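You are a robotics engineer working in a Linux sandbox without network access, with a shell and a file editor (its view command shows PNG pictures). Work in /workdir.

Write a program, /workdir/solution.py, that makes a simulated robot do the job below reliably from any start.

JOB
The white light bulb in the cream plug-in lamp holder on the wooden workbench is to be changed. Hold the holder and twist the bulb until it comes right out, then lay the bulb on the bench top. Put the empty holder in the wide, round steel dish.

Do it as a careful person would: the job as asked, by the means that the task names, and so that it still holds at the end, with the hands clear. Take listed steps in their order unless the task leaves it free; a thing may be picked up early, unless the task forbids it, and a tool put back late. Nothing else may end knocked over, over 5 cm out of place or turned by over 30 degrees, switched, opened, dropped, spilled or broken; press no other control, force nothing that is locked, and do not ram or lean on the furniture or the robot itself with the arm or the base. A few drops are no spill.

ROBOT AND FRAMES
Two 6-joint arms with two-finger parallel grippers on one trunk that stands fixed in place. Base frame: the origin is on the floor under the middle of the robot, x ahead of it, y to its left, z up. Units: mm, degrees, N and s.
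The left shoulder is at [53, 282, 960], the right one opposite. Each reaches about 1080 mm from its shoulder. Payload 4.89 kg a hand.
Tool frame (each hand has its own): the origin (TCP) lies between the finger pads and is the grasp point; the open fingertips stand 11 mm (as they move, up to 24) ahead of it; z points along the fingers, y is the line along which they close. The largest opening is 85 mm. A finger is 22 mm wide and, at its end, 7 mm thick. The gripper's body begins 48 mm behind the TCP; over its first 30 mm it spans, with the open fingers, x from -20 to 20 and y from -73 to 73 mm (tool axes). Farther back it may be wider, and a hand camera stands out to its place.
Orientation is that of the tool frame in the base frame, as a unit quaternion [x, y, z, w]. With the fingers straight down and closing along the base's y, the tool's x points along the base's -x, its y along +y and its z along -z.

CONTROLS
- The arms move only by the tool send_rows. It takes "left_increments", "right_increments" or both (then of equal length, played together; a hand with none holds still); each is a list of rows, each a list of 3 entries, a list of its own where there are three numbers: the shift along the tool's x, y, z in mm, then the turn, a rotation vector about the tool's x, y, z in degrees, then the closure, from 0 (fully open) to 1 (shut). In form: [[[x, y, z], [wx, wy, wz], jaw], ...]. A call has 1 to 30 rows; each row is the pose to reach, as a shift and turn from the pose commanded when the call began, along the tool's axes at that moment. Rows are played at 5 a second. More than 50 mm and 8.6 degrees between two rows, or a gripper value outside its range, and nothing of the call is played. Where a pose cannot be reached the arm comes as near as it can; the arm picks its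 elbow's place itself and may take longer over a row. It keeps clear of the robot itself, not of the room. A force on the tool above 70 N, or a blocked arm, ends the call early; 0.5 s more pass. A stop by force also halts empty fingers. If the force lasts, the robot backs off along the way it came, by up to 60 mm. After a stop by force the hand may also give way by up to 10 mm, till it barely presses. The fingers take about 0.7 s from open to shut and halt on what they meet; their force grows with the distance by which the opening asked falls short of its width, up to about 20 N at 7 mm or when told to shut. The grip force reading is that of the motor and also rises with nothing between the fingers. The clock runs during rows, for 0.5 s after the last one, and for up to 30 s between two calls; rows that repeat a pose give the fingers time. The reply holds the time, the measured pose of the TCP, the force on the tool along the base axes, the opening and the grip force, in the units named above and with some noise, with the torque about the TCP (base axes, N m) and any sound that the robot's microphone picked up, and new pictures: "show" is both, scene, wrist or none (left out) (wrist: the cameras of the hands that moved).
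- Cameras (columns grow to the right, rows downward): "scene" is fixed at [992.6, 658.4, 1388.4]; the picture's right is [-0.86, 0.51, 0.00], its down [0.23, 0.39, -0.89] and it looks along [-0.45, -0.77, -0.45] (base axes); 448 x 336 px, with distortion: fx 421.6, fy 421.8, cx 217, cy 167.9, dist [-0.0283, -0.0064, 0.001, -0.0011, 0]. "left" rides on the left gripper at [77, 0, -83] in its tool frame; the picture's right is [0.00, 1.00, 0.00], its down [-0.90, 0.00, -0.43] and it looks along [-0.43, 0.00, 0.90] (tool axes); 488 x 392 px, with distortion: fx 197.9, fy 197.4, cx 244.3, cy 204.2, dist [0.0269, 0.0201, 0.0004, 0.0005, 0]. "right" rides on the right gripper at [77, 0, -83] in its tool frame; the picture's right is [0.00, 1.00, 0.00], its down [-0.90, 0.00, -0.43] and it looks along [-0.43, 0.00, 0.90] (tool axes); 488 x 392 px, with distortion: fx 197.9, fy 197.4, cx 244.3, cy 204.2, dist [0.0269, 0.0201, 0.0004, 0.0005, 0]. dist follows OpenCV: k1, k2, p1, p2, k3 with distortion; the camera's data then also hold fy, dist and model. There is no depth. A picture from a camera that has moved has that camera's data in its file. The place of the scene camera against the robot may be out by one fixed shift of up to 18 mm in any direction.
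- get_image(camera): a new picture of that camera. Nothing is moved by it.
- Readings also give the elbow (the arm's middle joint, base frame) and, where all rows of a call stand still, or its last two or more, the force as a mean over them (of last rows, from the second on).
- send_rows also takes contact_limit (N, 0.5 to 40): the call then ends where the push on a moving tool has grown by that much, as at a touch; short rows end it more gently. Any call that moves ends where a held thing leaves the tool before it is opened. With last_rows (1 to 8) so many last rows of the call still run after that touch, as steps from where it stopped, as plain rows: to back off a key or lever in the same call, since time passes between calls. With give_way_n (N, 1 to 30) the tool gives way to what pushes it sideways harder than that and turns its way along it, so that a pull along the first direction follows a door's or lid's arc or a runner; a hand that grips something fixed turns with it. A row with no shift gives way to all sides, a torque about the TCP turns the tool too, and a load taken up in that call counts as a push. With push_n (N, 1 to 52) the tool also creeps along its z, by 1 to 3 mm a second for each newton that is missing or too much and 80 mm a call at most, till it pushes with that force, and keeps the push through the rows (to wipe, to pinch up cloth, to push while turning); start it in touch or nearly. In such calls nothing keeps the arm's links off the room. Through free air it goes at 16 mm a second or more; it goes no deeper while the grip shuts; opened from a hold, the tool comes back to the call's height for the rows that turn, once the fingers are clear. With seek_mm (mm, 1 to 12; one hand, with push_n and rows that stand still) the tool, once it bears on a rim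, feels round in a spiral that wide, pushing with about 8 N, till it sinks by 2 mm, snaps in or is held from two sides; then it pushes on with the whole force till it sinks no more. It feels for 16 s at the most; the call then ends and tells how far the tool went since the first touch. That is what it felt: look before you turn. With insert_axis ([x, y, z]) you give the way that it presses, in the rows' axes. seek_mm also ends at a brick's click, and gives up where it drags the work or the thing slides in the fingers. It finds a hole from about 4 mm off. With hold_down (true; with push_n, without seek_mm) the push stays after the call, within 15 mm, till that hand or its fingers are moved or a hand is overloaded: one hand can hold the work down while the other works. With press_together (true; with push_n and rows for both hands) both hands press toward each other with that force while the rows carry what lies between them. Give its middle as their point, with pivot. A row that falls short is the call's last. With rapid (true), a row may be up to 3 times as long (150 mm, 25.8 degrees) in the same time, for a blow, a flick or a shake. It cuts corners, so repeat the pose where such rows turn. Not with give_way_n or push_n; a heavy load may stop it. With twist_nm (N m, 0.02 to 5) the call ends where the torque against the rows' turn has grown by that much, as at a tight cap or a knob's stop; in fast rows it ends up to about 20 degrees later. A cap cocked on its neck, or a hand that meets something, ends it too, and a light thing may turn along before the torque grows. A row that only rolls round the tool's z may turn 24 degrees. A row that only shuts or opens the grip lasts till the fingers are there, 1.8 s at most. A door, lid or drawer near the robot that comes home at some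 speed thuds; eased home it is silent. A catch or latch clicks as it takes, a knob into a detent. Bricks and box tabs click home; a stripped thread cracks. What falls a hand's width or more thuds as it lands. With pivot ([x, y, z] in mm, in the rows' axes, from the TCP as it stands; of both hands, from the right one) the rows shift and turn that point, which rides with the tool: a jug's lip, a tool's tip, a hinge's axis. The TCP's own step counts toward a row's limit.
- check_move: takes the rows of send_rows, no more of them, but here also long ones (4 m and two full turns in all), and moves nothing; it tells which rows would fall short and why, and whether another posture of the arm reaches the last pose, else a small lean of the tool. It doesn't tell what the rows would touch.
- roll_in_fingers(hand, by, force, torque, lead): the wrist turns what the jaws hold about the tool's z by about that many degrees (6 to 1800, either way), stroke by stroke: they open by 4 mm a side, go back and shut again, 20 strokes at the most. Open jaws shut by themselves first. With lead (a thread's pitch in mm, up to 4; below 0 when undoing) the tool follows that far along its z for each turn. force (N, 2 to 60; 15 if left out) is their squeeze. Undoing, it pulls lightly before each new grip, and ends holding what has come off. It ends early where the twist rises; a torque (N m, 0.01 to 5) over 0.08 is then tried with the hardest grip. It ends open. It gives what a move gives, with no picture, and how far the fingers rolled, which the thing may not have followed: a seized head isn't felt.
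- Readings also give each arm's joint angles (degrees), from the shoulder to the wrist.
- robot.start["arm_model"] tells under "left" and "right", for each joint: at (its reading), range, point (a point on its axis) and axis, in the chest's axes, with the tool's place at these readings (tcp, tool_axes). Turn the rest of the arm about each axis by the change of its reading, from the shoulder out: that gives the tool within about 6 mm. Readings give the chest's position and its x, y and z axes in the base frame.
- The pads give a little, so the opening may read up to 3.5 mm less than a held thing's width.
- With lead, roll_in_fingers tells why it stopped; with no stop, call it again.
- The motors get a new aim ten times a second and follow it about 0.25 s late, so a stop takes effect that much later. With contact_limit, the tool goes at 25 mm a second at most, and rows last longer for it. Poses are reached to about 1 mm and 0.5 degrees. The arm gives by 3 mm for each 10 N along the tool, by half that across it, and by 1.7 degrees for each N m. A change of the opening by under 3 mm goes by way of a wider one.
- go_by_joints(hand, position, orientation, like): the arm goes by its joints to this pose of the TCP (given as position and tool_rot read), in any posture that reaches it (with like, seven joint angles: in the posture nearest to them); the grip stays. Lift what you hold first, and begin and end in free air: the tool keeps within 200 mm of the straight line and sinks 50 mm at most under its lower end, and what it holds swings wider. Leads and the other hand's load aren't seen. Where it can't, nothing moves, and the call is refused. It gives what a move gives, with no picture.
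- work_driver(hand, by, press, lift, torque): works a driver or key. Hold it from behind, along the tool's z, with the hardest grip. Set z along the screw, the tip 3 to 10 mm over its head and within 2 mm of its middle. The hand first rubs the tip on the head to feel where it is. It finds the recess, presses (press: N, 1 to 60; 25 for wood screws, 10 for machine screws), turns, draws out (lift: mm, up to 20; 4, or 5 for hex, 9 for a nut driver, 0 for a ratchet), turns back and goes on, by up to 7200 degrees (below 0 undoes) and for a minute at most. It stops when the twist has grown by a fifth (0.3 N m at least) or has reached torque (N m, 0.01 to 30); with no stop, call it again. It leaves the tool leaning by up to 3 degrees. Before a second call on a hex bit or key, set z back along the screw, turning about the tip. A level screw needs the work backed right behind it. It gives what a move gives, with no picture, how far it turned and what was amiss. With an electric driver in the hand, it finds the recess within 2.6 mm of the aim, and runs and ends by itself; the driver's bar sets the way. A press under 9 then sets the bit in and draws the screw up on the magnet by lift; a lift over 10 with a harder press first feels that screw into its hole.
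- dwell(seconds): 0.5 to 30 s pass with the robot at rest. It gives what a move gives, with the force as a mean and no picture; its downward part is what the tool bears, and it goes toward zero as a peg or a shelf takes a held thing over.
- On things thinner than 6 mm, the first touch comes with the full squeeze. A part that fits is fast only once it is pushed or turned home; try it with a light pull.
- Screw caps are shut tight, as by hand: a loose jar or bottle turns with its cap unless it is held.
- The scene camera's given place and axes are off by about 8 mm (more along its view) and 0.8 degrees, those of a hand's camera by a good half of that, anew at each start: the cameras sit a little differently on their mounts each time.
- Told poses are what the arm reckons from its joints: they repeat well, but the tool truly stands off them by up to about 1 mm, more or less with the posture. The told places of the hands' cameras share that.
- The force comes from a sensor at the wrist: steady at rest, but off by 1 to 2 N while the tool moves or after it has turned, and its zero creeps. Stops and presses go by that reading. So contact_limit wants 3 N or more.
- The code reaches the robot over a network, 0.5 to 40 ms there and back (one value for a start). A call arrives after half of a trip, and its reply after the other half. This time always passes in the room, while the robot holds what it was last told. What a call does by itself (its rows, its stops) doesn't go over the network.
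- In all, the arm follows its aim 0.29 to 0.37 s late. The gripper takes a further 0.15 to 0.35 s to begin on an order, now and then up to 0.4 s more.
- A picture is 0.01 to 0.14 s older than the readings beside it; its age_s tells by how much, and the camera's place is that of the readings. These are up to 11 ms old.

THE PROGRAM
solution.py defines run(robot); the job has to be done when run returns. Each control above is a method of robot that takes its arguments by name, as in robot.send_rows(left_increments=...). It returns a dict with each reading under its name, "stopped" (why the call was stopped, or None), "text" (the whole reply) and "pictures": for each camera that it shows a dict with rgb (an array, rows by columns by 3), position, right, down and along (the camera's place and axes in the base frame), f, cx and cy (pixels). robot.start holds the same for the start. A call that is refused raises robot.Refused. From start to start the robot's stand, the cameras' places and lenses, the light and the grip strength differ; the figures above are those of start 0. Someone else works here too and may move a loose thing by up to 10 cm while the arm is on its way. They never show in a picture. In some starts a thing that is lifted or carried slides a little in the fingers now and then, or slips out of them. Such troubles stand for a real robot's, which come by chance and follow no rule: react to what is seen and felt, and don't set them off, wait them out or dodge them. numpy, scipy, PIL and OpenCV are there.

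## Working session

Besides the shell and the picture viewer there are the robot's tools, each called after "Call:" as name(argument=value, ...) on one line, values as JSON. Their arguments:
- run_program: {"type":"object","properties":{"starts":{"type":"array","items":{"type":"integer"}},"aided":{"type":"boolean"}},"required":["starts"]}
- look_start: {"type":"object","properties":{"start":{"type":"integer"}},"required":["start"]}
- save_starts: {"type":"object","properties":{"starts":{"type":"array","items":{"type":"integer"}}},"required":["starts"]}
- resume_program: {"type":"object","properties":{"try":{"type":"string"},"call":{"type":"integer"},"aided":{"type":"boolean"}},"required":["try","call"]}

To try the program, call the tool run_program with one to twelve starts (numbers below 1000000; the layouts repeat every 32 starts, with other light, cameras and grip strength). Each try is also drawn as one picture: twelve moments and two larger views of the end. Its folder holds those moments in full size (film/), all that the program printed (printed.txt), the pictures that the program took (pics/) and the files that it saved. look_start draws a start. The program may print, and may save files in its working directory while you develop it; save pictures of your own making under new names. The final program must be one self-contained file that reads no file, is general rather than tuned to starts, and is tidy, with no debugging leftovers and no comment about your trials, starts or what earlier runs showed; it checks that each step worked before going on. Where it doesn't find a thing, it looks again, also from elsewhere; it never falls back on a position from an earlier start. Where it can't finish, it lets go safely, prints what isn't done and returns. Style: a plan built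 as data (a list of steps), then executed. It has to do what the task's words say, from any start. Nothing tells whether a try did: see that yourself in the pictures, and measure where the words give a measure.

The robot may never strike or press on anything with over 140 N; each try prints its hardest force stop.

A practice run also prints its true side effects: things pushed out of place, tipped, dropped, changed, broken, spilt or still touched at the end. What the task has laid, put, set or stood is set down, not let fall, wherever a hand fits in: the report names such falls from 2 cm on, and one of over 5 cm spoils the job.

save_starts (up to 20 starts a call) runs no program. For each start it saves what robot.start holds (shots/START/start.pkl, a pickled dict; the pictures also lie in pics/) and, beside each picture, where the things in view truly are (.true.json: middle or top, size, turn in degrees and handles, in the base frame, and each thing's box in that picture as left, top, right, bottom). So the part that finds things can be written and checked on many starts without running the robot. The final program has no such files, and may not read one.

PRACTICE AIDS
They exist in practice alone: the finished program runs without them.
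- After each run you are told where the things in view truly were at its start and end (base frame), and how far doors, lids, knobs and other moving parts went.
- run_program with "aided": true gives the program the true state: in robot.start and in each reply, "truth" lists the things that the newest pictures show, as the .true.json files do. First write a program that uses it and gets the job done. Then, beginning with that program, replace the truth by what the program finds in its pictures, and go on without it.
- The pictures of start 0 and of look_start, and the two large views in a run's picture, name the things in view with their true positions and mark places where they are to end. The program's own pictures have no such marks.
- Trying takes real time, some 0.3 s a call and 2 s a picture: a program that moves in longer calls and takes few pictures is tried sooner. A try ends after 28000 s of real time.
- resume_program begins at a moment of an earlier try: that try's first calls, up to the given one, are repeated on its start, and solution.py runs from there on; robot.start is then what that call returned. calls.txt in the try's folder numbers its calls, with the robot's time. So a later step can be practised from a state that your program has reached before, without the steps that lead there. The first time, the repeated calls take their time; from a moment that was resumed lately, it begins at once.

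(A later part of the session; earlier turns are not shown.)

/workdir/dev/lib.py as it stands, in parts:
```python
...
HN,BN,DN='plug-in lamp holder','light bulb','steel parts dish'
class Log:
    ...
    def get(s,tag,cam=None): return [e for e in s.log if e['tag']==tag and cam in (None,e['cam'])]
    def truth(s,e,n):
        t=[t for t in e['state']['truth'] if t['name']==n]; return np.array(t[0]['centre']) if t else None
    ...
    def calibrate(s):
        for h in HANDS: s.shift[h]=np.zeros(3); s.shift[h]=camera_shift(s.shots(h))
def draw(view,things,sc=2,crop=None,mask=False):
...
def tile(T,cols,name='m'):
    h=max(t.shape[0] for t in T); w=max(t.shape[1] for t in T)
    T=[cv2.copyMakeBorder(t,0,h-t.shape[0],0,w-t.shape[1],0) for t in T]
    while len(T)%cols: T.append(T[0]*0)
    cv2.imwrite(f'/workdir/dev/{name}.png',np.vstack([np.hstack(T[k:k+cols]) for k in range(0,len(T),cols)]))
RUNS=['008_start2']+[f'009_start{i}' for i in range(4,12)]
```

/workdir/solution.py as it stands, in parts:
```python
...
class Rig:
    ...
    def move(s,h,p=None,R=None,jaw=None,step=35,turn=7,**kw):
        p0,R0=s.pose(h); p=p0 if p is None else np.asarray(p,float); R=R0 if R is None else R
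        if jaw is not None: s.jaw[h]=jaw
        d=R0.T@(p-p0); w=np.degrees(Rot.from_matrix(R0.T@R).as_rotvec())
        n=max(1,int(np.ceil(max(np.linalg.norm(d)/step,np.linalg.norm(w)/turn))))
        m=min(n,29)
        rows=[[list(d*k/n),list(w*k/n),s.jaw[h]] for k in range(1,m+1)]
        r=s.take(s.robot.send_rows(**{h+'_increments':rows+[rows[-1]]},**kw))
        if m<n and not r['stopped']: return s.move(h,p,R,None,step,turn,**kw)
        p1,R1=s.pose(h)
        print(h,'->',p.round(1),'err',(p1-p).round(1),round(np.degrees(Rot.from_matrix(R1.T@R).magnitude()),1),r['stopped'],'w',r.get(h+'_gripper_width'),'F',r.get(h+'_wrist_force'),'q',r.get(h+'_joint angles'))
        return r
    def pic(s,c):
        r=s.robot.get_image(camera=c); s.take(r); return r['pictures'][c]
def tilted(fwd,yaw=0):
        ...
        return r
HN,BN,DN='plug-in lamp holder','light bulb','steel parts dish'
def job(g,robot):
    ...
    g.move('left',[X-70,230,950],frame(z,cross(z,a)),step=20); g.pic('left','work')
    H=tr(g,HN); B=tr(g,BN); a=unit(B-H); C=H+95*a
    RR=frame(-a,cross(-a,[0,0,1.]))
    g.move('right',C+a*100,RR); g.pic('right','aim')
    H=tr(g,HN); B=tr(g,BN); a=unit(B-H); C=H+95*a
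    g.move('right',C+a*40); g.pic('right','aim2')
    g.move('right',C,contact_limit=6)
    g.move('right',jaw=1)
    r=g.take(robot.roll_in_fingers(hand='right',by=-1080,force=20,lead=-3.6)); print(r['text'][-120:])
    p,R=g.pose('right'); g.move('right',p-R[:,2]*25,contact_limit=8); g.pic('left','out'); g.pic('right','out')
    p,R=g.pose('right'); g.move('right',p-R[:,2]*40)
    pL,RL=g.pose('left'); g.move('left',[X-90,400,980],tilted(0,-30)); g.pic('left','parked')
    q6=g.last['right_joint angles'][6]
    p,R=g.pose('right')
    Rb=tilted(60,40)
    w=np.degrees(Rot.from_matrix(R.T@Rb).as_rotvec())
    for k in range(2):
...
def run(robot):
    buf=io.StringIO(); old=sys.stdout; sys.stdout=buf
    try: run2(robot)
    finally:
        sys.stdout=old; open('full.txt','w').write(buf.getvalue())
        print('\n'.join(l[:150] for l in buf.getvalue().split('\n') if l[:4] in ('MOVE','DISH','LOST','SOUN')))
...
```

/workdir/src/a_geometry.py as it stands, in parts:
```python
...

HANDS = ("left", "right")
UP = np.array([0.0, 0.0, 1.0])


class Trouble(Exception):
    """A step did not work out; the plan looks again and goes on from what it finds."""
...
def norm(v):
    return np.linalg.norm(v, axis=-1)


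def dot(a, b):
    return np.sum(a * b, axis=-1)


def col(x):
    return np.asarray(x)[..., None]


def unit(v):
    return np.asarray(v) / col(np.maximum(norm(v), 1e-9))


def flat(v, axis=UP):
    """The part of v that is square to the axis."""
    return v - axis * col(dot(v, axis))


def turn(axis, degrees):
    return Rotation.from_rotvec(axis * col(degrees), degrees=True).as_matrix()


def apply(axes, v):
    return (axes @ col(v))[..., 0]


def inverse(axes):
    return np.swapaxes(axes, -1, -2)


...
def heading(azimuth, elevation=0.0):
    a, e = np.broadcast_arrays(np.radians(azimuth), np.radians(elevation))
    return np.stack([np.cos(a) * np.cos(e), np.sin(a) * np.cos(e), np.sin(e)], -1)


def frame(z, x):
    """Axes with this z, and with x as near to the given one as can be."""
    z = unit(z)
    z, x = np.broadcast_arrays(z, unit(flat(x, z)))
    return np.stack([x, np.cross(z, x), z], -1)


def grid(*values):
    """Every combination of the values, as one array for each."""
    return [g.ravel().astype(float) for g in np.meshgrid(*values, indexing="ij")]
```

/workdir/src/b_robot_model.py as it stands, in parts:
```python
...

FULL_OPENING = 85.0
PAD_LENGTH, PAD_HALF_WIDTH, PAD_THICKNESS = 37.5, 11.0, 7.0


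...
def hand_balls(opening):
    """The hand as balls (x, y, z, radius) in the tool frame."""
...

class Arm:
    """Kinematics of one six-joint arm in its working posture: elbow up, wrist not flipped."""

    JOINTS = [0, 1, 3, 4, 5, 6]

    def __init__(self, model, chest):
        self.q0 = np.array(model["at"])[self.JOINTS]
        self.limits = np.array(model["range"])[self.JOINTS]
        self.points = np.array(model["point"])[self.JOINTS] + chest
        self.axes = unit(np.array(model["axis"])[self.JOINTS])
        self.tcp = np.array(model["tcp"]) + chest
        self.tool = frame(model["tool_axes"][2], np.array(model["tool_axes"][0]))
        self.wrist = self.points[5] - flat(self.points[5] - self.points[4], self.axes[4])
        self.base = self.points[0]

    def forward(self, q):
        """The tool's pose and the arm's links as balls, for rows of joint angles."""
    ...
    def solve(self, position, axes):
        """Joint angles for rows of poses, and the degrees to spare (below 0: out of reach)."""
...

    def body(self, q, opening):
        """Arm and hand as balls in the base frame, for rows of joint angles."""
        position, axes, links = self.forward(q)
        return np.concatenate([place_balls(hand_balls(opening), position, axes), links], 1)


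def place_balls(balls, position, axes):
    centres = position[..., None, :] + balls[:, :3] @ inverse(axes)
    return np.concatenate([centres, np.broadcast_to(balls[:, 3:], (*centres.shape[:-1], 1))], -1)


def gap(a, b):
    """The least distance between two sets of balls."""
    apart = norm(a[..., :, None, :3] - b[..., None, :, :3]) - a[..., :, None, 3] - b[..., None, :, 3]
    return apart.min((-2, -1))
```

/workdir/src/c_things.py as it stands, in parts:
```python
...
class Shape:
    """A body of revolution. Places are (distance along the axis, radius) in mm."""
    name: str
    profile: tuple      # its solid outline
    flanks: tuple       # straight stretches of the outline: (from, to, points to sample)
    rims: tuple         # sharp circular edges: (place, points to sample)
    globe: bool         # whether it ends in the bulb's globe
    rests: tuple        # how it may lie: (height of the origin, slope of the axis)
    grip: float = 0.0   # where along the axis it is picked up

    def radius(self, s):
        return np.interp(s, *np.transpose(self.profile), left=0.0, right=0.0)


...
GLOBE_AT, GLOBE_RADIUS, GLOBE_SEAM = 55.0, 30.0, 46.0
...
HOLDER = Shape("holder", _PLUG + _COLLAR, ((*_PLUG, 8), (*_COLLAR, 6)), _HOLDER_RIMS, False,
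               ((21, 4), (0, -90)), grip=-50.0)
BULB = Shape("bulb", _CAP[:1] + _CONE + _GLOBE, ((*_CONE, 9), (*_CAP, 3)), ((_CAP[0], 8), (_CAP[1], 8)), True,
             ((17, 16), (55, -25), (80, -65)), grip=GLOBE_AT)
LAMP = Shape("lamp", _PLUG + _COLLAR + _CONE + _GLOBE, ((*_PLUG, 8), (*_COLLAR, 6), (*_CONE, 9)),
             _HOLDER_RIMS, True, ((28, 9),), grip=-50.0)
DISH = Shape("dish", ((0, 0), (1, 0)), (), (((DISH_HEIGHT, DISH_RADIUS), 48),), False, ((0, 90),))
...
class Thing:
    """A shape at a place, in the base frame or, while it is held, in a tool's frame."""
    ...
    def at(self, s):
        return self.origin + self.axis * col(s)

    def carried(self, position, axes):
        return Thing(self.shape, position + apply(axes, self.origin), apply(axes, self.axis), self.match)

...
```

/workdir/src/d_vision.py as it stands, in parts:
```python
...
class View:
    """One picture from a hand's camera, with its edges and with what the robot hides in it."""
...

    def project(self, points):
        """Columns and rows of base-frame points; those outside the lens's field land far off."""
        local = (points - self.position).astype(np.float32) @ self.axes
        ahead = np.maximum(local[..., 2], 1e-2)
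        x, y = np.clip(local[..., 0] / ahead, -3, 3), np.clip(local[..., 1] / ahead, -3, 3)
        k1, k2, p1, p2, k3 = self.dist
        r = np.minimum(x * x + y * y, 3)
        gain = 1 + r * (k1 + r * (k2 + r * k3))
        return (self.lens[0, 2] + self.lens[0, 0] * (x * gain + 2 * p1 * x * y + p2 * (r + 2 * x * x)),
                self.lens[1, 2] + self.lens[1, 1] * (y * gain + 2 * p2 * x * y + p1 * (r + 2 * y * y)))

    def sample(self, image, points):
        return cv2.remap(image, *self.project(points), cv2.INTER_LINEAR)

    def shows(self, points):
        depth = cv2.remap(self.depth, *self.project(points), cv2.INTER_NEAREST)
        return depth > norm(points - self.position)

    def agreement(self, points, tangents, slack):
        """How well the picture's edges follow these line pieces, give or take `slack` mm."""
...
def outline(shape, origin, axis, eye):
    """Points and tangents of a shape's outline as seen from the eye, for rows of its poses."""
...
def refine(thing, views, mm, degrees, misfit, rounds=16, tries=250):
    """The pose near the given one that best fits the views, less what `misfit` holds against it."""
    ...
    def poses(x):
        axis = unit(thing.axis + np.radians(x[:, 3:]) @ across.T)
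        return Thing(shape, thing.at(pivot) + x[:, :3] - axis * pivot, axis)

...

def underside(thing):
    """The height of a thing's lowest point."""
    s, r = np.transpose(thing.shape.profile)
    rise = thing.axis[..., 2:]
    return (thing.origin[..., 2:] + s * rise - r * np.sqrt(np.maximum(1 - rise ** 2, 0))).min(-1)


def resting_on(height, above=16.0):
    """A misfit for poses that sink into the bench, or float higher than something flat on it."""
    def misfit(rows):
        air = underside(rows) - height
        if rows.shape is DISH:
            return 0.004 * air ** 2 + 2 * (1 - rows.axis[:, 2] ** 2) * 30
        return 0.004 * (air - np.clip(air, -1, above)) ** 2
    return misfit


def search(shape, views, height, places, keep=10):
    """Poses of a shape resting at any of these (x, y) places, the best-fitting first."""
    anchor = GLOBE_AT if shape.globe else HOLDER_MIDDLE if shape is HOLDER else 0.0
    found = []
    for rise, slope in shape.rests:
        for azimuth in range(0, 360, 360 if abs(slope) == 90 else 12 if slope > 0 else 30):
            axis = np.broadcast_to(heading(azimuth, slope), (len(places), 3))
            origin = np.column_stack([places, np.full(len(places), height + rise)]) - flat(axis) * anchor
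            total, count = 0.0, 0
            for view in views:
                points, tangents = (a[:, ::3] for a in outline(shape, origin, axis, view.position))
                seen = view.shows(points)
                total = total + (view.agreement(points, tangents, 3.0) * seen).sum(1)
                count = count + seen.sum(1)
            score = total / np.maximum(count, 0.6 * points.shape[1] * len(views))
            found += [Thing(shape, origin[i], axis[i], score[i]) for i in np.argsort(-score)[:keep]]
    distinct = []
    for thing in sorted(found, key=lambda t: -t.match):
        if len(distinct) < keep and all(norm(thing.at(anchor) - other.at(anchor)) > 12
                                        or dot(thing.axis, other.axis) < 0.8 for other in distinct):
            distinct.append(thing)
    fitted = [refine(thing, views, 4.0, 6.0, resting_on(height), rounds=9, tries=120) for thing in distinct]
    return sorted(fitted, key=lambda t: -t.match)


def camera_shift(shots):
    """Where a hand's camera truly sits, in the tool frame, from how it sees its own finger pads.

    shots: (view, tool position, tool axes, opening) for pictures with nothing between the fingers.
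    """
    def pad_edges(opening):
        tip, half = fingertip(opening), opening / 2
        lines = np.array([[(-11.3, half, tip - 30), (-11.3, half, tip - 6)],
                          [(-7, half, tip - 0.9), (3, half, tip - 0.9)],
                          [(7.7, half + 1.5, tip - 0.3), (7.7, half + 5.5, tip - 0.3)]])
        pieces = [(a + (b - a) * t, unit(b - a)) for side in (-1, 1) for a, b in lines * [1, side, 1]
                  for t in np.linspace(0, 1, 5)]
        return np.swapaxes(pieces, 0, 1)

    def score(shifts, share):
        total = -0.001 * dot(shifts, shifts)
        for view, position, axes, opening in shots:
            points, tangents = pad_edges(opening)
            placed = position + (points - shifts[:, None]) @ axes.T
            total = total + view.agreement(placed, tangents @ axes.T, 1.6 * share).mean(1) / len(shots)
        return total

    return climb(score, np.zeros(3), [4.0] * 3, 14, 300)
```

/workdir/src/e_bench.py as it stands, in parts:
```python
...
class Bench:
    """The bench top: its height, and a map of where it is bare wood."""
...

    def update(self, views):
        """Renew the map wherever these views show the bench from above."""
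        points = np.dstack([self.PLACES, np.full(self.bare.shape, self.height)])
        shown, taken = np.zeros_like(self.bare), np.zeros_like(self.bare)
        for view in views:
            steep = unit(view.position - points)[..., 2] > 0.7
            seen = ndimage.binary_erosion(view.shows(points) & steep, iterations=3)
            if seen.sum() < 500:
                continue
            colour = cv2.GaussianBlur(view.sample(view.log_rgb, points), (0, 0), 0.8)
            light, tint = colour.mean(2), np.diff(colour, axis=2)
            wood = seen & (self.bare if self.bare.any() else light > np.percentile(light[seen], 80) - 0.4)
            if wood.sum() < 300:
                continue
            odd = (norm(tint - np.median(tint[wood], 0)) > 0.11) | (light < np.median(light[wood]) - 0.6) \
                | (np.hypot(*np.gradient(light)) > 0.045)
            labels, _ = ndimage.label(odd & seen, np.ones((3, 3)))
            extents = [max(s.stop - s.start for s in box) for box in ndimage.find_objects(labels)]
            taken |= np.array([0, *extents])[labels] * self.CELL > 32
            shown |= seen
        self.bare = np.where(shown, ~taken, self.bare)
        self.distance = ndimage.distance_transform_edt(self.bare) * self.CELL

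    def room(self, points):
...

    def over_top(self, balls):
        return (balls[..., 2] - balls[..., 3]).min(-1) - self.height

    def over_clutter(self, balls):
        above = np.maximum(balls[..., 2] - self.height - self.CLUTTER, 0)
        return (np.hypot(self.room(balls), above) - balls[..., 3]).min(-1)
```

```bash
cd /workdir && python3 - <<'E'
p='/workdir/src/d_vision.py'; s=open(p).read()
i=s.index("def search(shape"); j=s.index("def camera_shift")
s=s[:i]+s[j:]
s=s.replace("""    def project(self, points):""","""    def pale(self, wood):
        \"\"\"From 0 to 1, how much each pixel looks like white or cream plastic beside this wood.\"\"\"
        colour = cv2.GaussianBlur(self.log_rgb, (0, 0), 1.2) - wood
        green, blue = np.moveaxis(np.diff(colour, axis=2), 2, 0)
        signs = [(green + blue - 0.02) / 0.14, (0.6 - green - blue) / 0.1,
                 (0.1 - np.abs(blue - 1.2 * green)) / 0.04, (colour.mean(2) + 0.6) / 0.2]
        return np.clip(np.min(signs, 0), 0, 1)

    def project(self, points):""")
open(p,'w').write(s)
p='/workdir/src/e_bench.py'; s=open(p).read()
s+='''def search(shape, views, bench, near=None, within=160.0, keep=6):
    """Where a shape may be resting, anywhere or near a place, the best-fitting pose first."""
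    places = bench.PLACES[::2, ::2].reshape(-1, 2)
    if near is not None:
        places = places[norm(places - near[:2]) < within]
    pale = [view.pale(bench.wood(view)) for view in views]
    spots = np.array([(s, *(0.5 * shape.radius(s) * off)) for s in shape.inside for off in heading([0, 90, 180, 270])])

    def paleness(points):
        seen = [view.shows(points) for view in views]
        total = sum((view.sample(image, points) * s).sum(1) for view, image, s in zip(views, pale, seen))
        return total / np.maximum(np.sum(seen, (0, 2)), points.shape[1])

    def colour_bonus(origin, axis):
        return 0.3 * paleness(origin[:, None] + axis[:, None] * spots[:, :1] + spots[:, 1:]) if len(spots) else 0.0

    found = []
    for rise, slope in shape.rests:
        level = bench.height + rise + shape.middle * np.sin(np.radians(slope))
        middles = np.column_stack([places, np.full(len(places), level)])
        if len(spots):
            rank = paleness(middles[:, None] + spots[-4:, 1:])
            middles = middles[np.argsort(-rank)[:min(1200, max(1, np.sum(rank > 0.45)))]]
        for azimuth in range(0, 360, 360 if abs(slope) == 90 else 12 if slope > 0 else 30):
            axis = np.broadcast_to(heading(azimuth, slope), middles.shape)
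            origin = middles - axis * shape.middle
            total, count = 0.0, 0
            for view in views:
                points, tangents = (a[:, ::2] for a in outline(shape, origin, axis, view.position))
                seen = view.shows(points)
                total = total + (view.agreement(points, tangents, 3.0) * seen).sum(1)
                count = count + seen.sum(1)
            score = total / np.maximum(count, points.shape[1] * max(0.7, 0.5 * len(views))) + colour_bonus(origin, axis)
            found += [Thing(shape, origin[i], axis[i], score[i]) for i in np.argsort(-score)[:3 * keep]]
    fitted = [refine(thing, views, 4.0, 6.0, resting_on(bench.height), rounds=9, tries=120)
              for thing in distinct(found, 2 * keep)]
    for thing in fitted:
        thing.match += float(np.sum(colour_bonus(thing.origin[None], thing.axis[None])))
    return distinct(fitted, keep)


def distinct(things, count):
    """The best-fitting few that differ in place or direction."""
    chosen = []
    for thing in sorted(things, key=lambda t: -t.match):
        if len(chosen) < count and all(norm(thing.middle() - other.middle()) > 14
                                       or dot(thing.axis, other.axis) < 0.8 for other in chosen):
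            chosen.append(thing)
    return chosen


'''
s=s.replace('''    def update(self, views):
        """Renew the map wherever these views show the bench from above."""
        points = np.dstack([self.PLACES, np.full(self.bare.shape, self.height)])
        shown, taken = np.zeros_like(self.bare), np.zeros_like(self.bare)
        for view in views:
            steep = unit(view.position - points)[..., 2] > 0.7
            seen = ndimage.binary_erosion(view.shows(points) & steep, iterations=3)
            if seen.sum() < 500:
                continue
            colour = cv2.GaussianBlur(view.sample(view.log_rgb, points), (0, 0), 0.8)
            light, tint = colour.mean(2), np.diff(colour, axis=2)
            wood = seen & (self.bare if self.bare.any() else light > np.percentile(light[seen], 80) - 0.4)
            if wood.sum() < 300:
                continue
            odd = (norm(tint - np.median(tint[wood], 0)) > 0.11) | (light < np.median(light[wood]) - 0.6) \\
                | (np.hypot(*np.gradient(light)) > 0.045)
''','''    def _from_above(self, view):
        """The view's colours on the map, and where on the map it looks down on the bench."""
        points = np.dstack([self.PLACES, np.full(self.bare.shape, self.height)])
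        steep = unit(view.position - points)[..., 2] > 0.7
        return (cv2.GaussianBlur(view.sample(view.log_rgb, points), (0, 0), 0.8),
                ndimage.binary_erosion(view.shows(points) & steep, iterations=3))

    def wood(self, view):
        """The colour of bare wood in a view: where the map knows none, that of its lighter parts."""
        colour, seen = self._from_above(view)
        if np.sum(seen & self.bare) > 300:
            return np.median(colour[seen & self.bare], 0)
        colours = view.log_rgb[::4, ::4].reshape(-1, 3)
        return np.median(colours[colours.mean(1) > np.percentile(colours.mean(1), 90) - 0.4], 0)

    def update(self, views):
        """Renew the map wherever these views show the bench from above."""
        shown, taken = np.zeros_like(self.bare), np.zeros_like(self.bare)
        for view in views:
            colour, seen = self._from_above(view)
            colour -= self.wood(view)
            light = colour.mean(2)
            odd = (norm(np.diff(colour, axis=2)) > 0.11) | (light < -0.6) | (np.hypot(*np.gradient(light)) > 0.045)
''')
open(p,'w').write(s)
p='/workdir/src/c_things.py'; s=open(p).read()
s=s.replace("""    grip: float = 0.0   # where along the axis it is picked up
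""","""    inside: tuple = ()  # places on the axis where it is white or cream; the last counts as its middle
    grip: float = 0.0   # where along the axis it is picked up

    @property
    def middle(self):
        return self.inside[-1] if self.inside else 0.0
""")
s=s.replace("((21, 4), (0, -90)), grip=-50.0)","((21, 4), (0, -90)), (-55.0, -10.0, -30.0), -50.0)")
s=s.replace("((17, 16), (55, -25), (80, -65)), grip=GLOBE_AT)","((17, 16), (55, -25), (80, -65)), (20.0, 40.0, GLOBE_AT), GLOBE_AT)")
s=s.replace("_HOLDER_RIMS, True, ((28, 9),), grip=-50.0)","_HOLDER_RIMS, True, ((28, 9),), (-13.0, 20.0, 40.0, GLOBE_AT), -50.0)")
s=s.replace("""    def carried(self""","""    def middle(self):
        return self.at(self.shape.middle)

    def carried(self""")
open(p,'w').write(s)
E
cat > dev/v6.py <<'E'
exec(open('/workdir/dev/lib.py').read())
T=[]
for r in RUNS:
    L=Log(r); L.calibrate(); E=L.get('survey'); V=[L.view(e) for e in E]
    t=time.time(); b=Bench([V[:2]]); b.update(V); print(r,b.height,round(time.time()-t,1))
    def go(tag,sh,n,s,V,e,near=False):
        tr=L.truth(e,n); t=time.time(); F=search(sh,V,b,tr if near else None)
        print('  ',tag,sh.name,round(time.time()-t,1),[(round(f.match,2),*(f.at(s)-tr).round().tolist()) for f in F[:3]]); return F
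    go('survey',LAMP,HN,-40.,V,E[0]); go('survey',DISH,DN,21.,V,E[0])
    for tag,sh,n,s in (('pregrasp',LAMP,HN,-40.),('bulbcheck',BULB,BN,35.),('dishcheck',HOLDER,HN,-40.),('overdish',DISH,DN,21.)):
        for e in L.get(tag)[:1]:
            v=L.view(e); F=go(tag,sh,n,s,[v],e,True)
            if r in RUNS[:3]: T.append(draw(v,F[:1],1))
tile(T,4)
E
python3 dev/v6.py
```

```text
008_start2 880.0 0.9
   survey lamp 3.9 [(0.65, 55.0, -520.0, 45.0), (0.61, 84.0, -536.0, 20.0), (0.6, 156.0, -612.0, 3.0)]
   survey dish 1.0 [(0.49, -1.0, 1.0, 2.0), (0.28, 224.0, -240.0, 0.0), (0.26, -33.0, 23.0, -0.0)]
   pregrasp lamp 0.7 [(0.76, -1.0, -2.0, 4.0), (0.45, 57.0, -60.0, 15.0), (0.44, 89.0, -60.0, 4.0)]
   bulbcheck bulb 0.6 [(0.82, -10.0, -11.0, 6.0), (0.81, 0.0, 1.0, 2.0), (0.79, 6.0, 6.0, -3.0)]
   dishcheck holder 0.5 [(0.59, 10.0, -2.0, -10.0), (0.58, 18.0, -118.0, 1.0), (0.58, 7.0, -132.0, -1.0)]
   overdish dish 0.2 [(0.59, -1.0, 1.0, 2.0), (0.32, 31.0, -157.0, 0.0), (0.29, 25.0, 156.0, 1.0)]
009_start4 882.5 0.9
   survey lamp 3.9 [(0.6, -195.0, -763.0, 17.0), (0.58, -0.0, -1.0, 2.0), (0.56, 94.0, -555.0, 9.0)]
   survey dish 1.0 [(0.33, -6.0, 9.0, 1.0), (0.23, -45.0, 711.0, 3.0), (0.22, 89.0, 213.0, 2.0)]
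   pregrasp lamp 0.6 [(0.77, -3.0, -1.0, 2.0), (0.49, -69.0, -63.0, 26.0), (0.44, 69.0, -161.0, 9.0)]
009_start5 879.5 0.9
   survey lamp 4.1 [(0.67, 60.0, -531.0, 40.0), (0.64, 76.0, -538.0, 24.0), (0.62, 1.0, -3.0, 3.0)]
   survey dish 1.0 [(0.53, 0.0, 0.0, 1.0), (0.28, 226.0, -249.0, -1.0), (0.25, -32.0, 21.0, -1.0)]
   pregrasp lamp 0.7 [(0.79, -1.0, -1.0, -0.0), (0.47, 18.0, -159.0, 11.0), (0.47, -38.0, -60.0, 32.0)]
   bulbcheck bulb 0.5 [(0.94, 0.0, 3.0, 0.0), (0.74, -25.0, -23.0, 14.0), (0.73, 6.0, -9.0, -0.0)]
   dishcheck holder 0.5 [(0.57, 8.0, -2.0, -13.0), (0.56, 15.0, -135.0, -3.0), (0.55, 9.0, -112.0, 12.0)]
   overdish dish 0.2 [(0.47, -1.0, 0.0, 2.0), (0.33, 10.0, 148.0, 2.0), (0.26, 34.0, -158.0, -1.0)]
009_start6 880.0 0.9
   survey lamp 3.9 [(0.66, 1.0, -3.0, 1.0), (0.5, 92.0, -83.0, -0.0), (0.5, 85.0, -537.0, 16.0)]
   survey dish 1.0 [(0.54, -1.0, -1.0, 2.0), (0.25, 227.0, -238.0, 0.0), (0.25, -30.0, 21.0, -1.0)]
   pregrasp lamp 0.7 [(0.8, 1.0, -1.0, -0.0), (0.45, 65.0, -80.0, 4.0), (0.45, -28.0, -61.0, 30.0)]
   bulbcheck bulb 0.5 [(0.93, -3.0, 6.0, -1.0), (0.7, -16.0, 9.0, -1.0), (0.67, -21.0, -21.0, 11.0)]
   dishcheck holder 0.5 [(0.71, -0.0, 0.0, 1.0), (0.59, 29.0, -143.0, -12.0), (0.56, 14.0, -139.0, -4.0)]
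   overdish dish 0.2 [(0.44, 0.0, 0.0, 2.0), (0.36, 8.0, 146.0, 1.0), (0.31, 35.0, -158.0, -1.0)]
009_start7 881.0 0.9
   survey lamp 3.7 [(0.66, 63.0, -531.0, 31.0), (0.62, 82.0, -548.0, 15.0), (0.59, 101.0, -571.0, 0.0)]
   survey dish 0.8 [(0.58, -1.0, -0.0, 2.0), (0.29, 217.0, -237.0, 0.0), (0.26, 208.0, 31.0, 1.0)]
   pregrasp lamp 0.6 [(0.79, -2.0, -1.0, 2.0), (0.5, -65.0, -127.0, 4.0), (0.46, -2.0, -7.0, 4.0)]
   bulbcheck bulb 0.5 [(1.01, -1.0, 1.0, 0.0), (0.73, -23.0, -29.0, 19.0), (0.72, -30.0, -14.0, 16.0)]
   dishcheck holder 0.5 [(0.66, 1.0, -0.0, -2.0), (0.51, 13.0, -122.0, -9.0), (0.51, 26.0, -134.0, -8.0)]
   overdish dish 0.1 [(0.54, -1.0, 0.0, 0.0), (0.32, 6.0, 147.0, 1.0), (0.31, 32.0, -158.0, 0.0)]
009_start8 878.5 0.8
   survey lamp 3.4 [(0.55, -195.0, -721.0, 44.0), (0.55, -178.0, -767.0, 5.0), (0.54, 113.0, -571.0, -4.0)]
   survey dish 1.0 [(0.42, 1.0, -3.0, 1.0), (0.28, -29.0, 18.0, -1.0), (0.2, -46.0, 727.0, -1.0)]
   pregrasp lamp 0.6 [(0.8, 1.0, 1.0, 1.0), (0.48, -35.0, -123.0, 10.0), (0.46, -57.0, -64.0, 21.0)]
   bulbcheck bulb 0.4 [(1.03, -1.0, 0.0, 1.0), (0.76, -23.0, -26.0, 15.0), (0.69, -31.0, -14.0, 12.0)]
   dishcheck holder 0.3 [(0.61, 0.0, -2.0, -3.0), (0.58, 4.0, -133.0, -0.0), (0.57, 47.0, -137.0, -10.0)]
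   overdish dish 0.1 [(0.5, -1.0, 1.0, 1.0), (0.36, 8.0, 146.0, 0.0), (0.29, 25.0, 155.0, -3.0)]
009_start9 878.5 0.6
   survey lamp 2.7 [(0.61, -0.0, -2.0, -0.0), (0.54, 89.0, -518.0, 11.0), (0.53, 92.0, -516.0, 18.0)]
   survey dish 0.8 [(0.57, -0.0, 0.0, 1.0), (0.26, -28.0, 22.0, -2.0), (0.25, 230.0, -237.0, -2.0)]
   pregrasp lamp 0.5 [(0.78, -1.0, -2.0, -2.0), (0.48, -32.0, -63.0, 27.0), (0.46, 78.0, -147.0, 10.0)]
   bulbcheck bulb 0.3 [(0.77, 4.0, 0.0, 1.0), (0.7, -19.0, -21.0, 15.0), (0.69, -27.0, -9.0, 12.0)]
   dishcheck holder 0.3 [(0.62, 16.0, 1.0, -15.0), (0.6, 26.0, -132.0, -4.0), (0.57, 16.0, -145.0, -10.0)]
   overdish dish 0.1 [(0.44, 1.0, 3.0, -2.0), (0.32, 9.0, 150.0, -1.0), (0.29, 38.0, -159.0, -1.0)]
009_start10 880.5 0.6
   survey lamp 2.4 [(0.71, 63.0, -540.0, 30.0), (0.67, 73.0, -552.0, 24.0), (0.59, 87.0, -562.0, 13.0)]
   survey dish 0.6 [(0.48, -1.0, -3.0, 2.0), (0.25, 216.0, 29.0, 0.0), (0.24, -37.0, 17.0, 0.0)]
   pregrasp lamp 0.4 [(0.77, -1.0, -1.0, 3.0), (0.51, -65.0, -126.0, 3.0), (0.45, -39.0, -125.0, 5.0)]
009_start11 881.0 0.6
   survey lamp 2.4 [(0.62, 73.0, -519.0, 28.0), (0.61, 1.0, 2.0, 1.0), (0.58, 104.0, -571.0, 2.0)]
   survey dish 0.7 [(0.52, 1.0, 4.0, -2.0), (0.27, 224.0, -233.0, -0.0), (0.25, -46.0, 711.0, 0.0)]
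   pregrasp lamp 0.4 [(0.78, -2.0, -2.0, 2.0), (0.46, -57.0, -67.0, 23.0), (0.46, 56.0, -61.0, 6.0)]
   bulbcheck bulb 0.3 [(1.02, 4.0, -1.0, 0.0), (0.79, -24.0, -25.0, 13.0), (0.78, -6.0, 8.0, 2.0)]
   dishcheck holder 0.3 [(0.63, 13.0, -134.0, -2.0), (0.62, 13.0, 0.0, -13.0), (0.6, 32.0, -114.0, -13.0)]
   overdish dish 0.1 [(0.53, 0.0, 1.0, 1.0), (0.39, 8.0, 149.0, 1.0), (0.31, 26.0, 155.0, 0.0)]
```

View /workdir/dev/m.png

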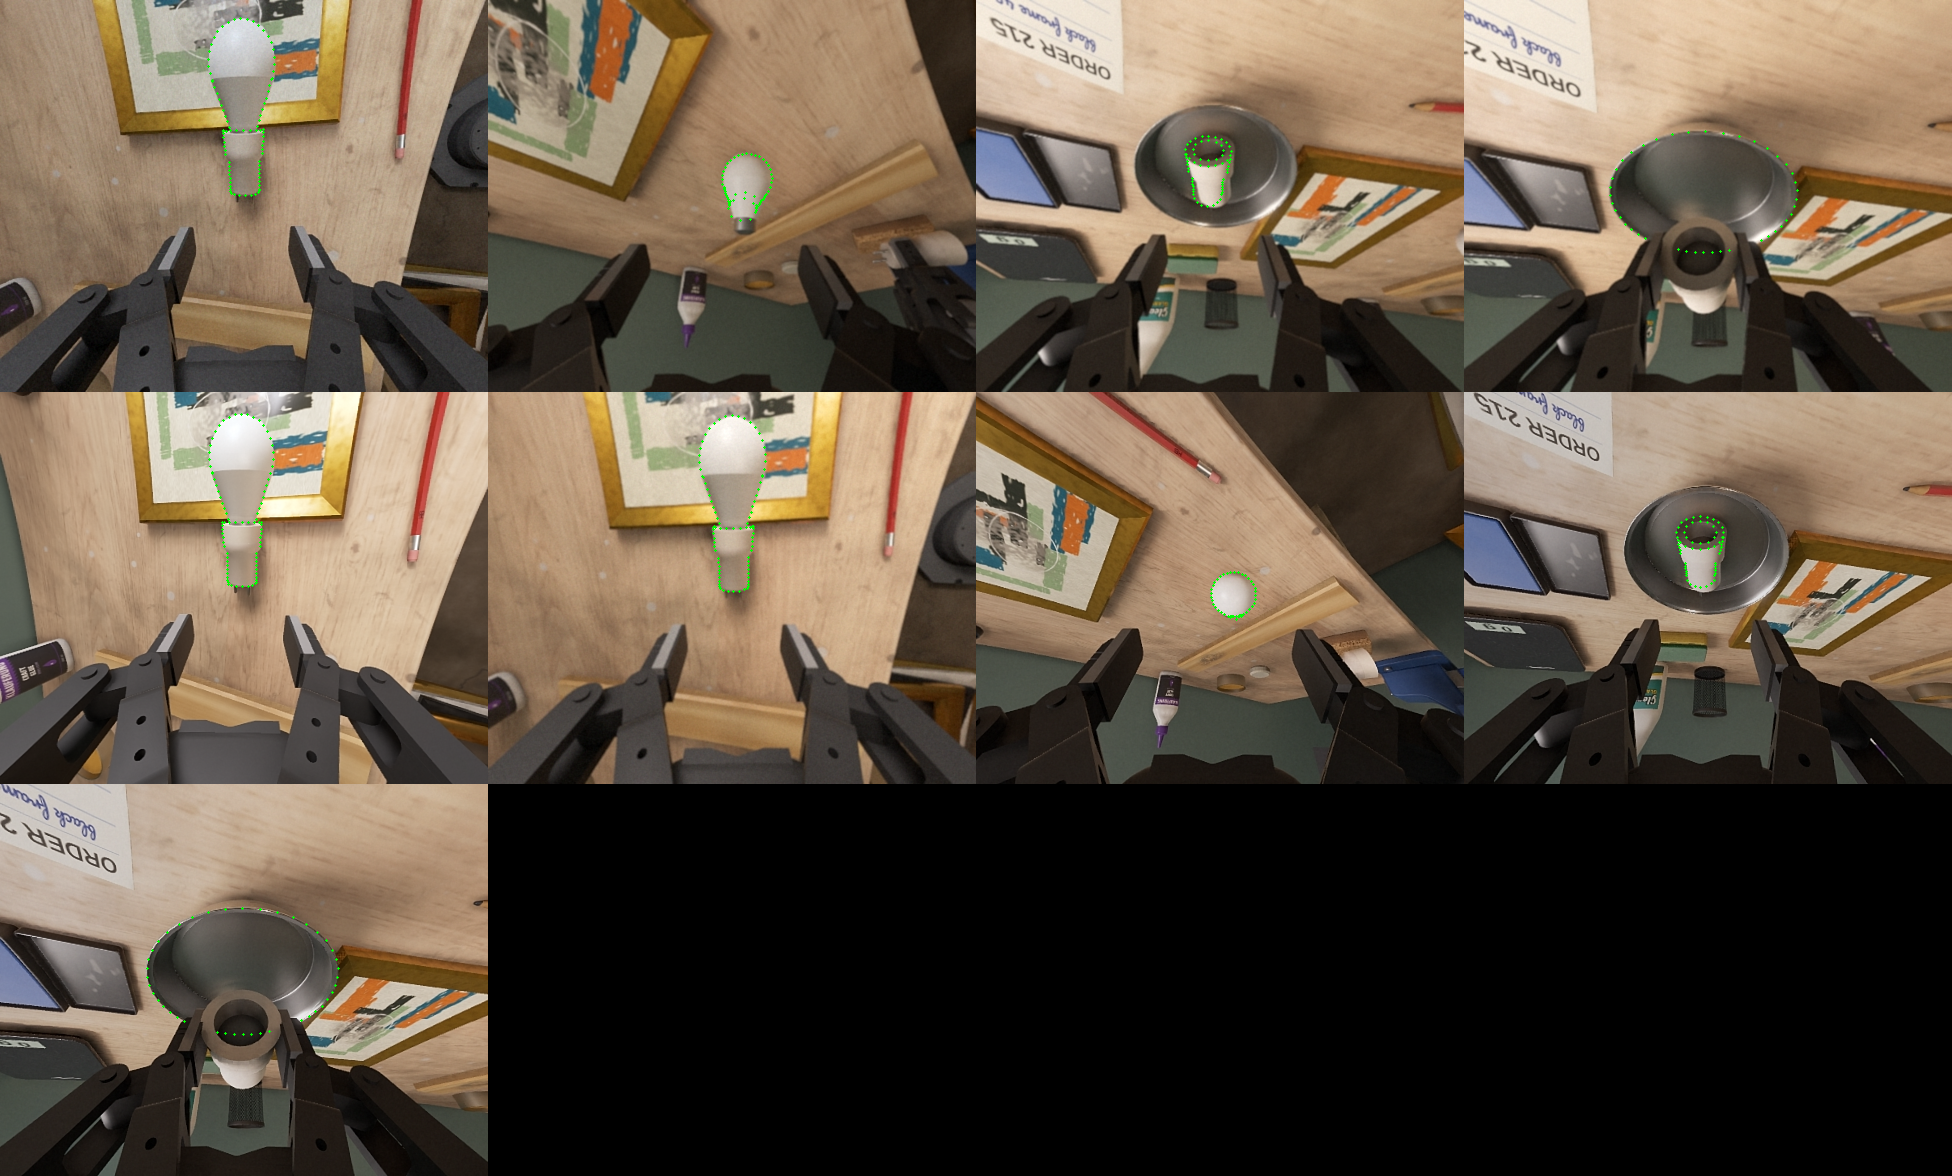

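```bash
cd /workdir && python3 - <<'E'
p='/workdir/src/a_geometry.py'; s=open(p).read()
s=s.replace('''HANDS = ("left", "right")
''','''HANDS = ("left", "right")
OTHER = {"left": "right", "right": "left"}
SIDE = {"left": 1, "right": -1}
''')
s=s.replace('''def frame(z, x):''','''def slope_of(v):
    return np.degrees(np.arcsin(np.clip(v[..., 2], -1, 1)))


def frame(z, x):''')
s=s.replace('''def grid(*values):''','''def pointing(azimuth, dip):
    """Tool axes with the fingers closing level; a dip over 90 brings the camera uppermost."""
    return frame(heading(azimuth, -dip), heading(azimuth, -dip - 90))


def degrees_apart(a, b):
    return np.degrees(Rotation.from_matrix(inverse(a) @ b).magnitude())


def grid(*values):''')
s=s.rstrip('\n')+'''


def cheapest(cost, surcharge):
    """The index with the least cost + surcharge(indices), or None where all are infinite."""
    order, best, lowest = np.argsort(cost), None, np.inf
    for rows in np.array_split(order, 1 + len(order) // 150):
        if not len(rows) or cost[rows[0]] >= lowest:
            break
        total = cost[rows] + surcharge(rows)
        if total.min() < lowest:
            best, lowest = rows[total.argmin()], total.min()
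    return best


def unless(allowed):
    """An infinite cost wherever something is not allowed."""
    return np.where(allowed, 0.0, np.inf)


'''
open(p,'w').write(s)

p='/workdir/src/b_robot_model.py'; s=open(p).read()
s=s.replace('''FULL_OPENING = 85.0
PAD_LENGTH, PAD_HALF_WIDTH, PAD_THICKNESS = 37.5, 11.0, 7.0
''','''FULL_OPENING = 85.0
CAMERA_AT = np.array([77.0, 0.0, -83.0])
''')
s=s.replace('''class Arm:''','''# What a hand sweeps when it rolls all the way round its z with the globe between its fingers.
ROLLING_HAND = np.array([(*(out * heading(azimuth))[:2], z, radius) for azimuth in range(0, 360, 20)
                         for out, z, radius in ((82, -95, 22), (60, -62, 15), (52, -28, 13), (38, 12, 6))]
                        + [(0, 0, -150, 40), (0, 0, -190, 42)])


class Arm:''')
s=s.replace('''    def body(self, q, opening):
        """Arm and hand as balls in the base frame, for rows of joint angles."""
        position, axes, links = self.forward(q)
        return np.concatenate([place_balls(hand_balls(opening), position, axes), links], 1)''','''    def body(self, q, tool):
        """The arm and the tool's balls in the base frame, for rows of joint angles."""
        position, axes, links = self.forward(q)
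        return np.concatenate([place_balls(tool, position, axes), links], 1)''')
s=s.replace('''    apart = norm(a[..., :, None, :3] - b[..., None, :, :3]) - a[..., :, None, 3] - b[..., None, :, 3]
    return apart.min((-2, -1))''','''    return np.min([(norm(a[..., :3] - ball[..., None, :3]) - a[..., 3] - ball[..., 3:]).min(-1)
                   for ball in np.moveaxis(b, -2, 0)], 0)''')
s=s.replace("        self.base = self.points[0]\n","")
open(p,'w').write(s)
E
cat > src/c_things.py <<'E'
# ---------------------------------------------------------------- the things

@dataclass(frozen=True, eq=False)
class Shape:
    """A body of revolution. Places on it are (distance along the axis, radius) in mm."""
    name: str
    profile: tuple          # its solid outline
    flanks: tuple           # straight stretches of the outline: (from, to, points to sample)
    rims: tuple             # sharp circular edges: (place, points to sample)
    globe: bool             # whether it ends in the bulb's globe
    rests: tuple            # how it may lie: (height of the origin, slope of the axis), the usual way first
    middle: float           # where along the axis it is said to be
    inside: tuple           # where along the axis its colour shows
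    darkest: float          # how much darker than the wood it may look (logarithm)
    sure: float             # the least match, colour included, that counts as having found it
    grip: float = 0.0       # where along the axis it is picked up

    def radius(self, s):
        return np.interp(s, *np.transpose(self.profile), left=0.0, right=0.0)


# Holder and bulb share one origin, the middle of the holder's mouth; the axis points to the globe.
GLOBE_AT, GLOBE_RADIUS = 55.0, 30.0
PLUG_AT, COLLAR_AT, PINS_AT = -50.0, -9.0, -81.0
THREAD_PITCH = 3.6
DISH_RADIUS, DISH_HEIGHT, DISH_FLOOR = 74.0, 42.0, 12.0

_PLUG, _COLLAR = ((-65.5, 16.8), (-30.0, 16.2)), ((-26.0, 19.6), (0.0, 21.0))
_CAP, _CONE = ((-11.0, 13.0), (1.0, 13.2)), ((1.0, 13.8), (46.0, 28.6))
_GLOBE = tuple((GLOBE_AT + GLOBE_RADIUS * np.sin(a), GLOBE_RADIUS * np.cos(a))
               for a in np.radians(range(-10, 91, 10)))
_HOLDER_FLANKS = ((*_PLUG, 8), (*_COLLAR, 6))
_HOLDER_RIMS = ((_PLUG[0], 16), (_COLLAR[1], 20), ((0.0, 14.2), 12))

HOLDER = Shape("holder", _PLUG + _COLLAR, _HOLDER_FLANKS, _HOLDER_RIMS, globe=False,
               rests=((21, 4), (0, -90)), middle=-38.0, inside=(-55, -35, -12), darkest=0.6, sure=0.62,
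               grip=PLUG_AT)
BULB = Shape("bulb", _CAP[:1] + _CONE + _GLOBE, ((*_CONE, 9), (*_CAP, 3)), ((_CAP[0], 8), (_CAP[1], 8)), globe=True,
             rests=((15, 16), (53, -25), (80, -65), (85, -90)), middle=GLOBE_AT, inside=(20, 40, GLOBE_AT),
             darkest=0.6, sure=0.66, grip=GLOBE_AT)
LAMP = Shape("lamp", _PLUG + _COLLAR + _CONE + _GLOBE, (*_HOLDER_FLANKS, (*_CONE, 9)), _HOLDER_RIMS, globe=True,
             rests=((28, 9),), middle=GLOBE_AT, inside=(-13, 20, 40, GLOBE_AT), darkest=0.6, sure=0.62,
             grip=PLUG_AT)
DISH = Shape("dish", ((0.0, 60.0), (2.0, 60.0)), (), (((DISH_HEIGHT, DISH_RADIUS), 48),), globe=False,
             rests=((0, 90),), middle=1.0, inside=(1,), darkest=2.5, sure=0.62)


@dataclass
class Thing:
    """A shape at a place, or at rows of places: in the base frame or, while held, in a tool's frame."""
    shape: Shape
    origin: np.ndarray
    axis: np.ndarray
    match: float = 0.0

    def at(self, s):
        return self.origin + self.axis * col(s)

    def middle(self):
        return self.at(self.shape.middle)

    def carried(self, position, axes):
        return Thing(self.shape, position + apply(axes, self.origin), apply(axes, self.axis), self.match)

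    def seen_from(self, position, axes):
        return self.carried(-apply(inverse(axes), position), inverse(axes))

    def shift_from(self, other):
        """How far its ends lie from those of another pose of it."""
        ends = [self.shape.profile[0][0], self.shape.profile[-1][0]]
        return norm(self.at(ends) - other.at(ends)).max()

    def underside(self):
        s, r = np.transpose(self.shape.profile)
        rise = self.axis[..., 2:]
        return (self.origin[..., 2:] + s * rise - r * np.sqrt(np.maximum(1 - rise ** 2, 0))).min(-1)

    def balls(self):
        if self.shape is DISH:
            return np.array([(*(self.at(DISH_HEIGHT - down) + (DISH_RADIUS - inward) * heading(azimuth)), 8)
                             for down, inward in ((7, 4), (21, 8)) for azimuth in range(0, 360, 10)])
        places = [] if self.shape is BULB else [(PINS_AT + 8, 11), (-55, 18), (-38, 17), (-14, 22)]
        places += [(-2, 14), (20, 20), (GLOBE_AT, GLOBE_RADIUS)] if self.shape.globe else []
        return np.array([(*self.at(s), r) for s, r in places])


E
python3 - <<'E'
p='/workdir/src/d_vision.py'; s=open(p).read()
i=s.index("def underside(thing)"); j=s.index("def camera_shift")
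s=s[:i]+'''def resting_on(height, above=16.0):
    """A misfit for poses that sink into the bench, or float higher than something flat on it."""
    def misfit(rows):
        air = rows.underside() - height
        tipped = 60 * (1 - rows.axis[:, 2] ** 2) if rows.shape is DISH else 0.0
        return 0.004 * (air - np.clip(air, -2, above)) ** 2 + tipped
    return misfit


def between_pads(thing, position, axes):
    """A misfit for poses that a shut hand could not hold, and a slight one for having turned in it."""
    def misfit(rows):
        held = rows.seen_from(position, axes)
        grip = held.at(GLOBE_AT if rows.shape is BULB else -dot(held.origin, held.axis))
        askew = 0.0 if rows.shape is BULB else 6 * held.axis[:, 1] ** 2
        return 0.004 * grip[:, 1] ** 2 + askew + 0.2 * (1 - rows.axis @ thing.axis)
    return misfit


'''+s[j:]
s=s.replace('''    def pale(self, wood):
        """From 0 to 1, how much each pixel looks like white or cream plastic beside this wood."""''','''    def pale(self, wood, darkest):
        """From 0 to 1, how much each pixel looks white, cream or grey beside this wood."""''')
s=s.replace("(colour.mean(2) + 0.6) / 0.2]","(colour.mean(2) + darkest) / 0.2]")
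open(p,'w').write(s)

p='/workdir/src/e_bench.py'; s=open(p).read()
i=s.index("    def over_top(self"); j=s.index("def distinct(")
s=s[:i]+'''    def over_top(self, balls):
        return (balls[..., 2] - balls[..., 3]).min(-1) - self.height

    def in_clutter(self, balls):
        """By how many mm in all these balls reach into what may stand on the bench."""
        above = np.maximum(balls[..., 2] - self.height - self.CLUTTER, 0)
        return np.maximum(balls[..., 3] + 4 - np.hypot(self.room(balls), above), 0).sum(-1)

    def inward(self, points):
        """How far these points lie behind the bench's front edge."""
        return points[..., 0] - np.percentile(self.PLACES[self.distance > 12][:, 0], 0.5) + 12


def search(shape, views, bench, near=None, within=170.0, keep=4):
    """Where a shape may be resting, anywhere or near a place, the best-fitting pose first."""
    places = bench.PLACES[::2, ::2].reshape(-1, 2)
    if near is not None:
        places = places[norm(places - near[:2]) < within]
    pale = [view.pale(bench.wood(view), shape.darkest) for view in views]
    around = heading([0, 90, 180, 270]) / 2
    spots = np.array([(s, *(shape.radius(s) * offset)) for s in shape.inside for offset in around])

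    def good_sight(middles):
        """For each view, whether it looks down on these places with nothing in the way."""
        fringe = middles[:, None] + 80 * around
        return np.array([view.shows(fringe).all(1) & (unit(view.position - middles)[:, 2] > 0.7) for view in views])

    def over_views(sight, values):
        return (sight * np.array(values)).sum(0) / (sight.sum(0) + 1e-6)

    def paleness(sight, points):
        return over_views(sight, [view.sample(image, points).mean(1) for view, image in zip(views, pale)])

    def colour_bonus(sight, origin, axis):
        return 0.3 * paleness(sight, origin[:, None] + axis[:, None] * spots[:, :1] + spots[:, 1:])

    def edge_score(view, origin, axis):
        points, tangents = (a[:, ::2] for a in outline(shape, origin, axis, view.position))
        return (view.agreement(points, tangents, 3.0) * view.shows(points)).mean(1)

    found = []
    for rise, slope in shape.rests:
        level = bench.height + rise + shape.middle * np.sin(np.radians(slope))
        middles = np.column_stack([places, np.full(len(places), level)])
        middles = middles[paleness(good_sight(middles), middles[:, None] + shape.radius(shape.middle) * around) > 0.3]
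        if not len(middles):
            continue
        sight = good_sight(middles)
        for azimuth in range(0, 360, 360 if abs(slope) == 90 else 12 if slope > 0 else 30):
            axis = np.broadcast_to(heading(azimuth, slope), middles.shape)
            origin = middles - axis * shape.middle
            score = over_views(sight, [edge_score(view, origin, axis) for view in views]) \\
                + colour_bonus(sight, origin, axis)
            found += [Thing(shape, origin[i], axis[i], score[i]) for i in np.argsort(-score)[:12]]
    fitted = []
    for thing in distinct(found, 4 * keep):
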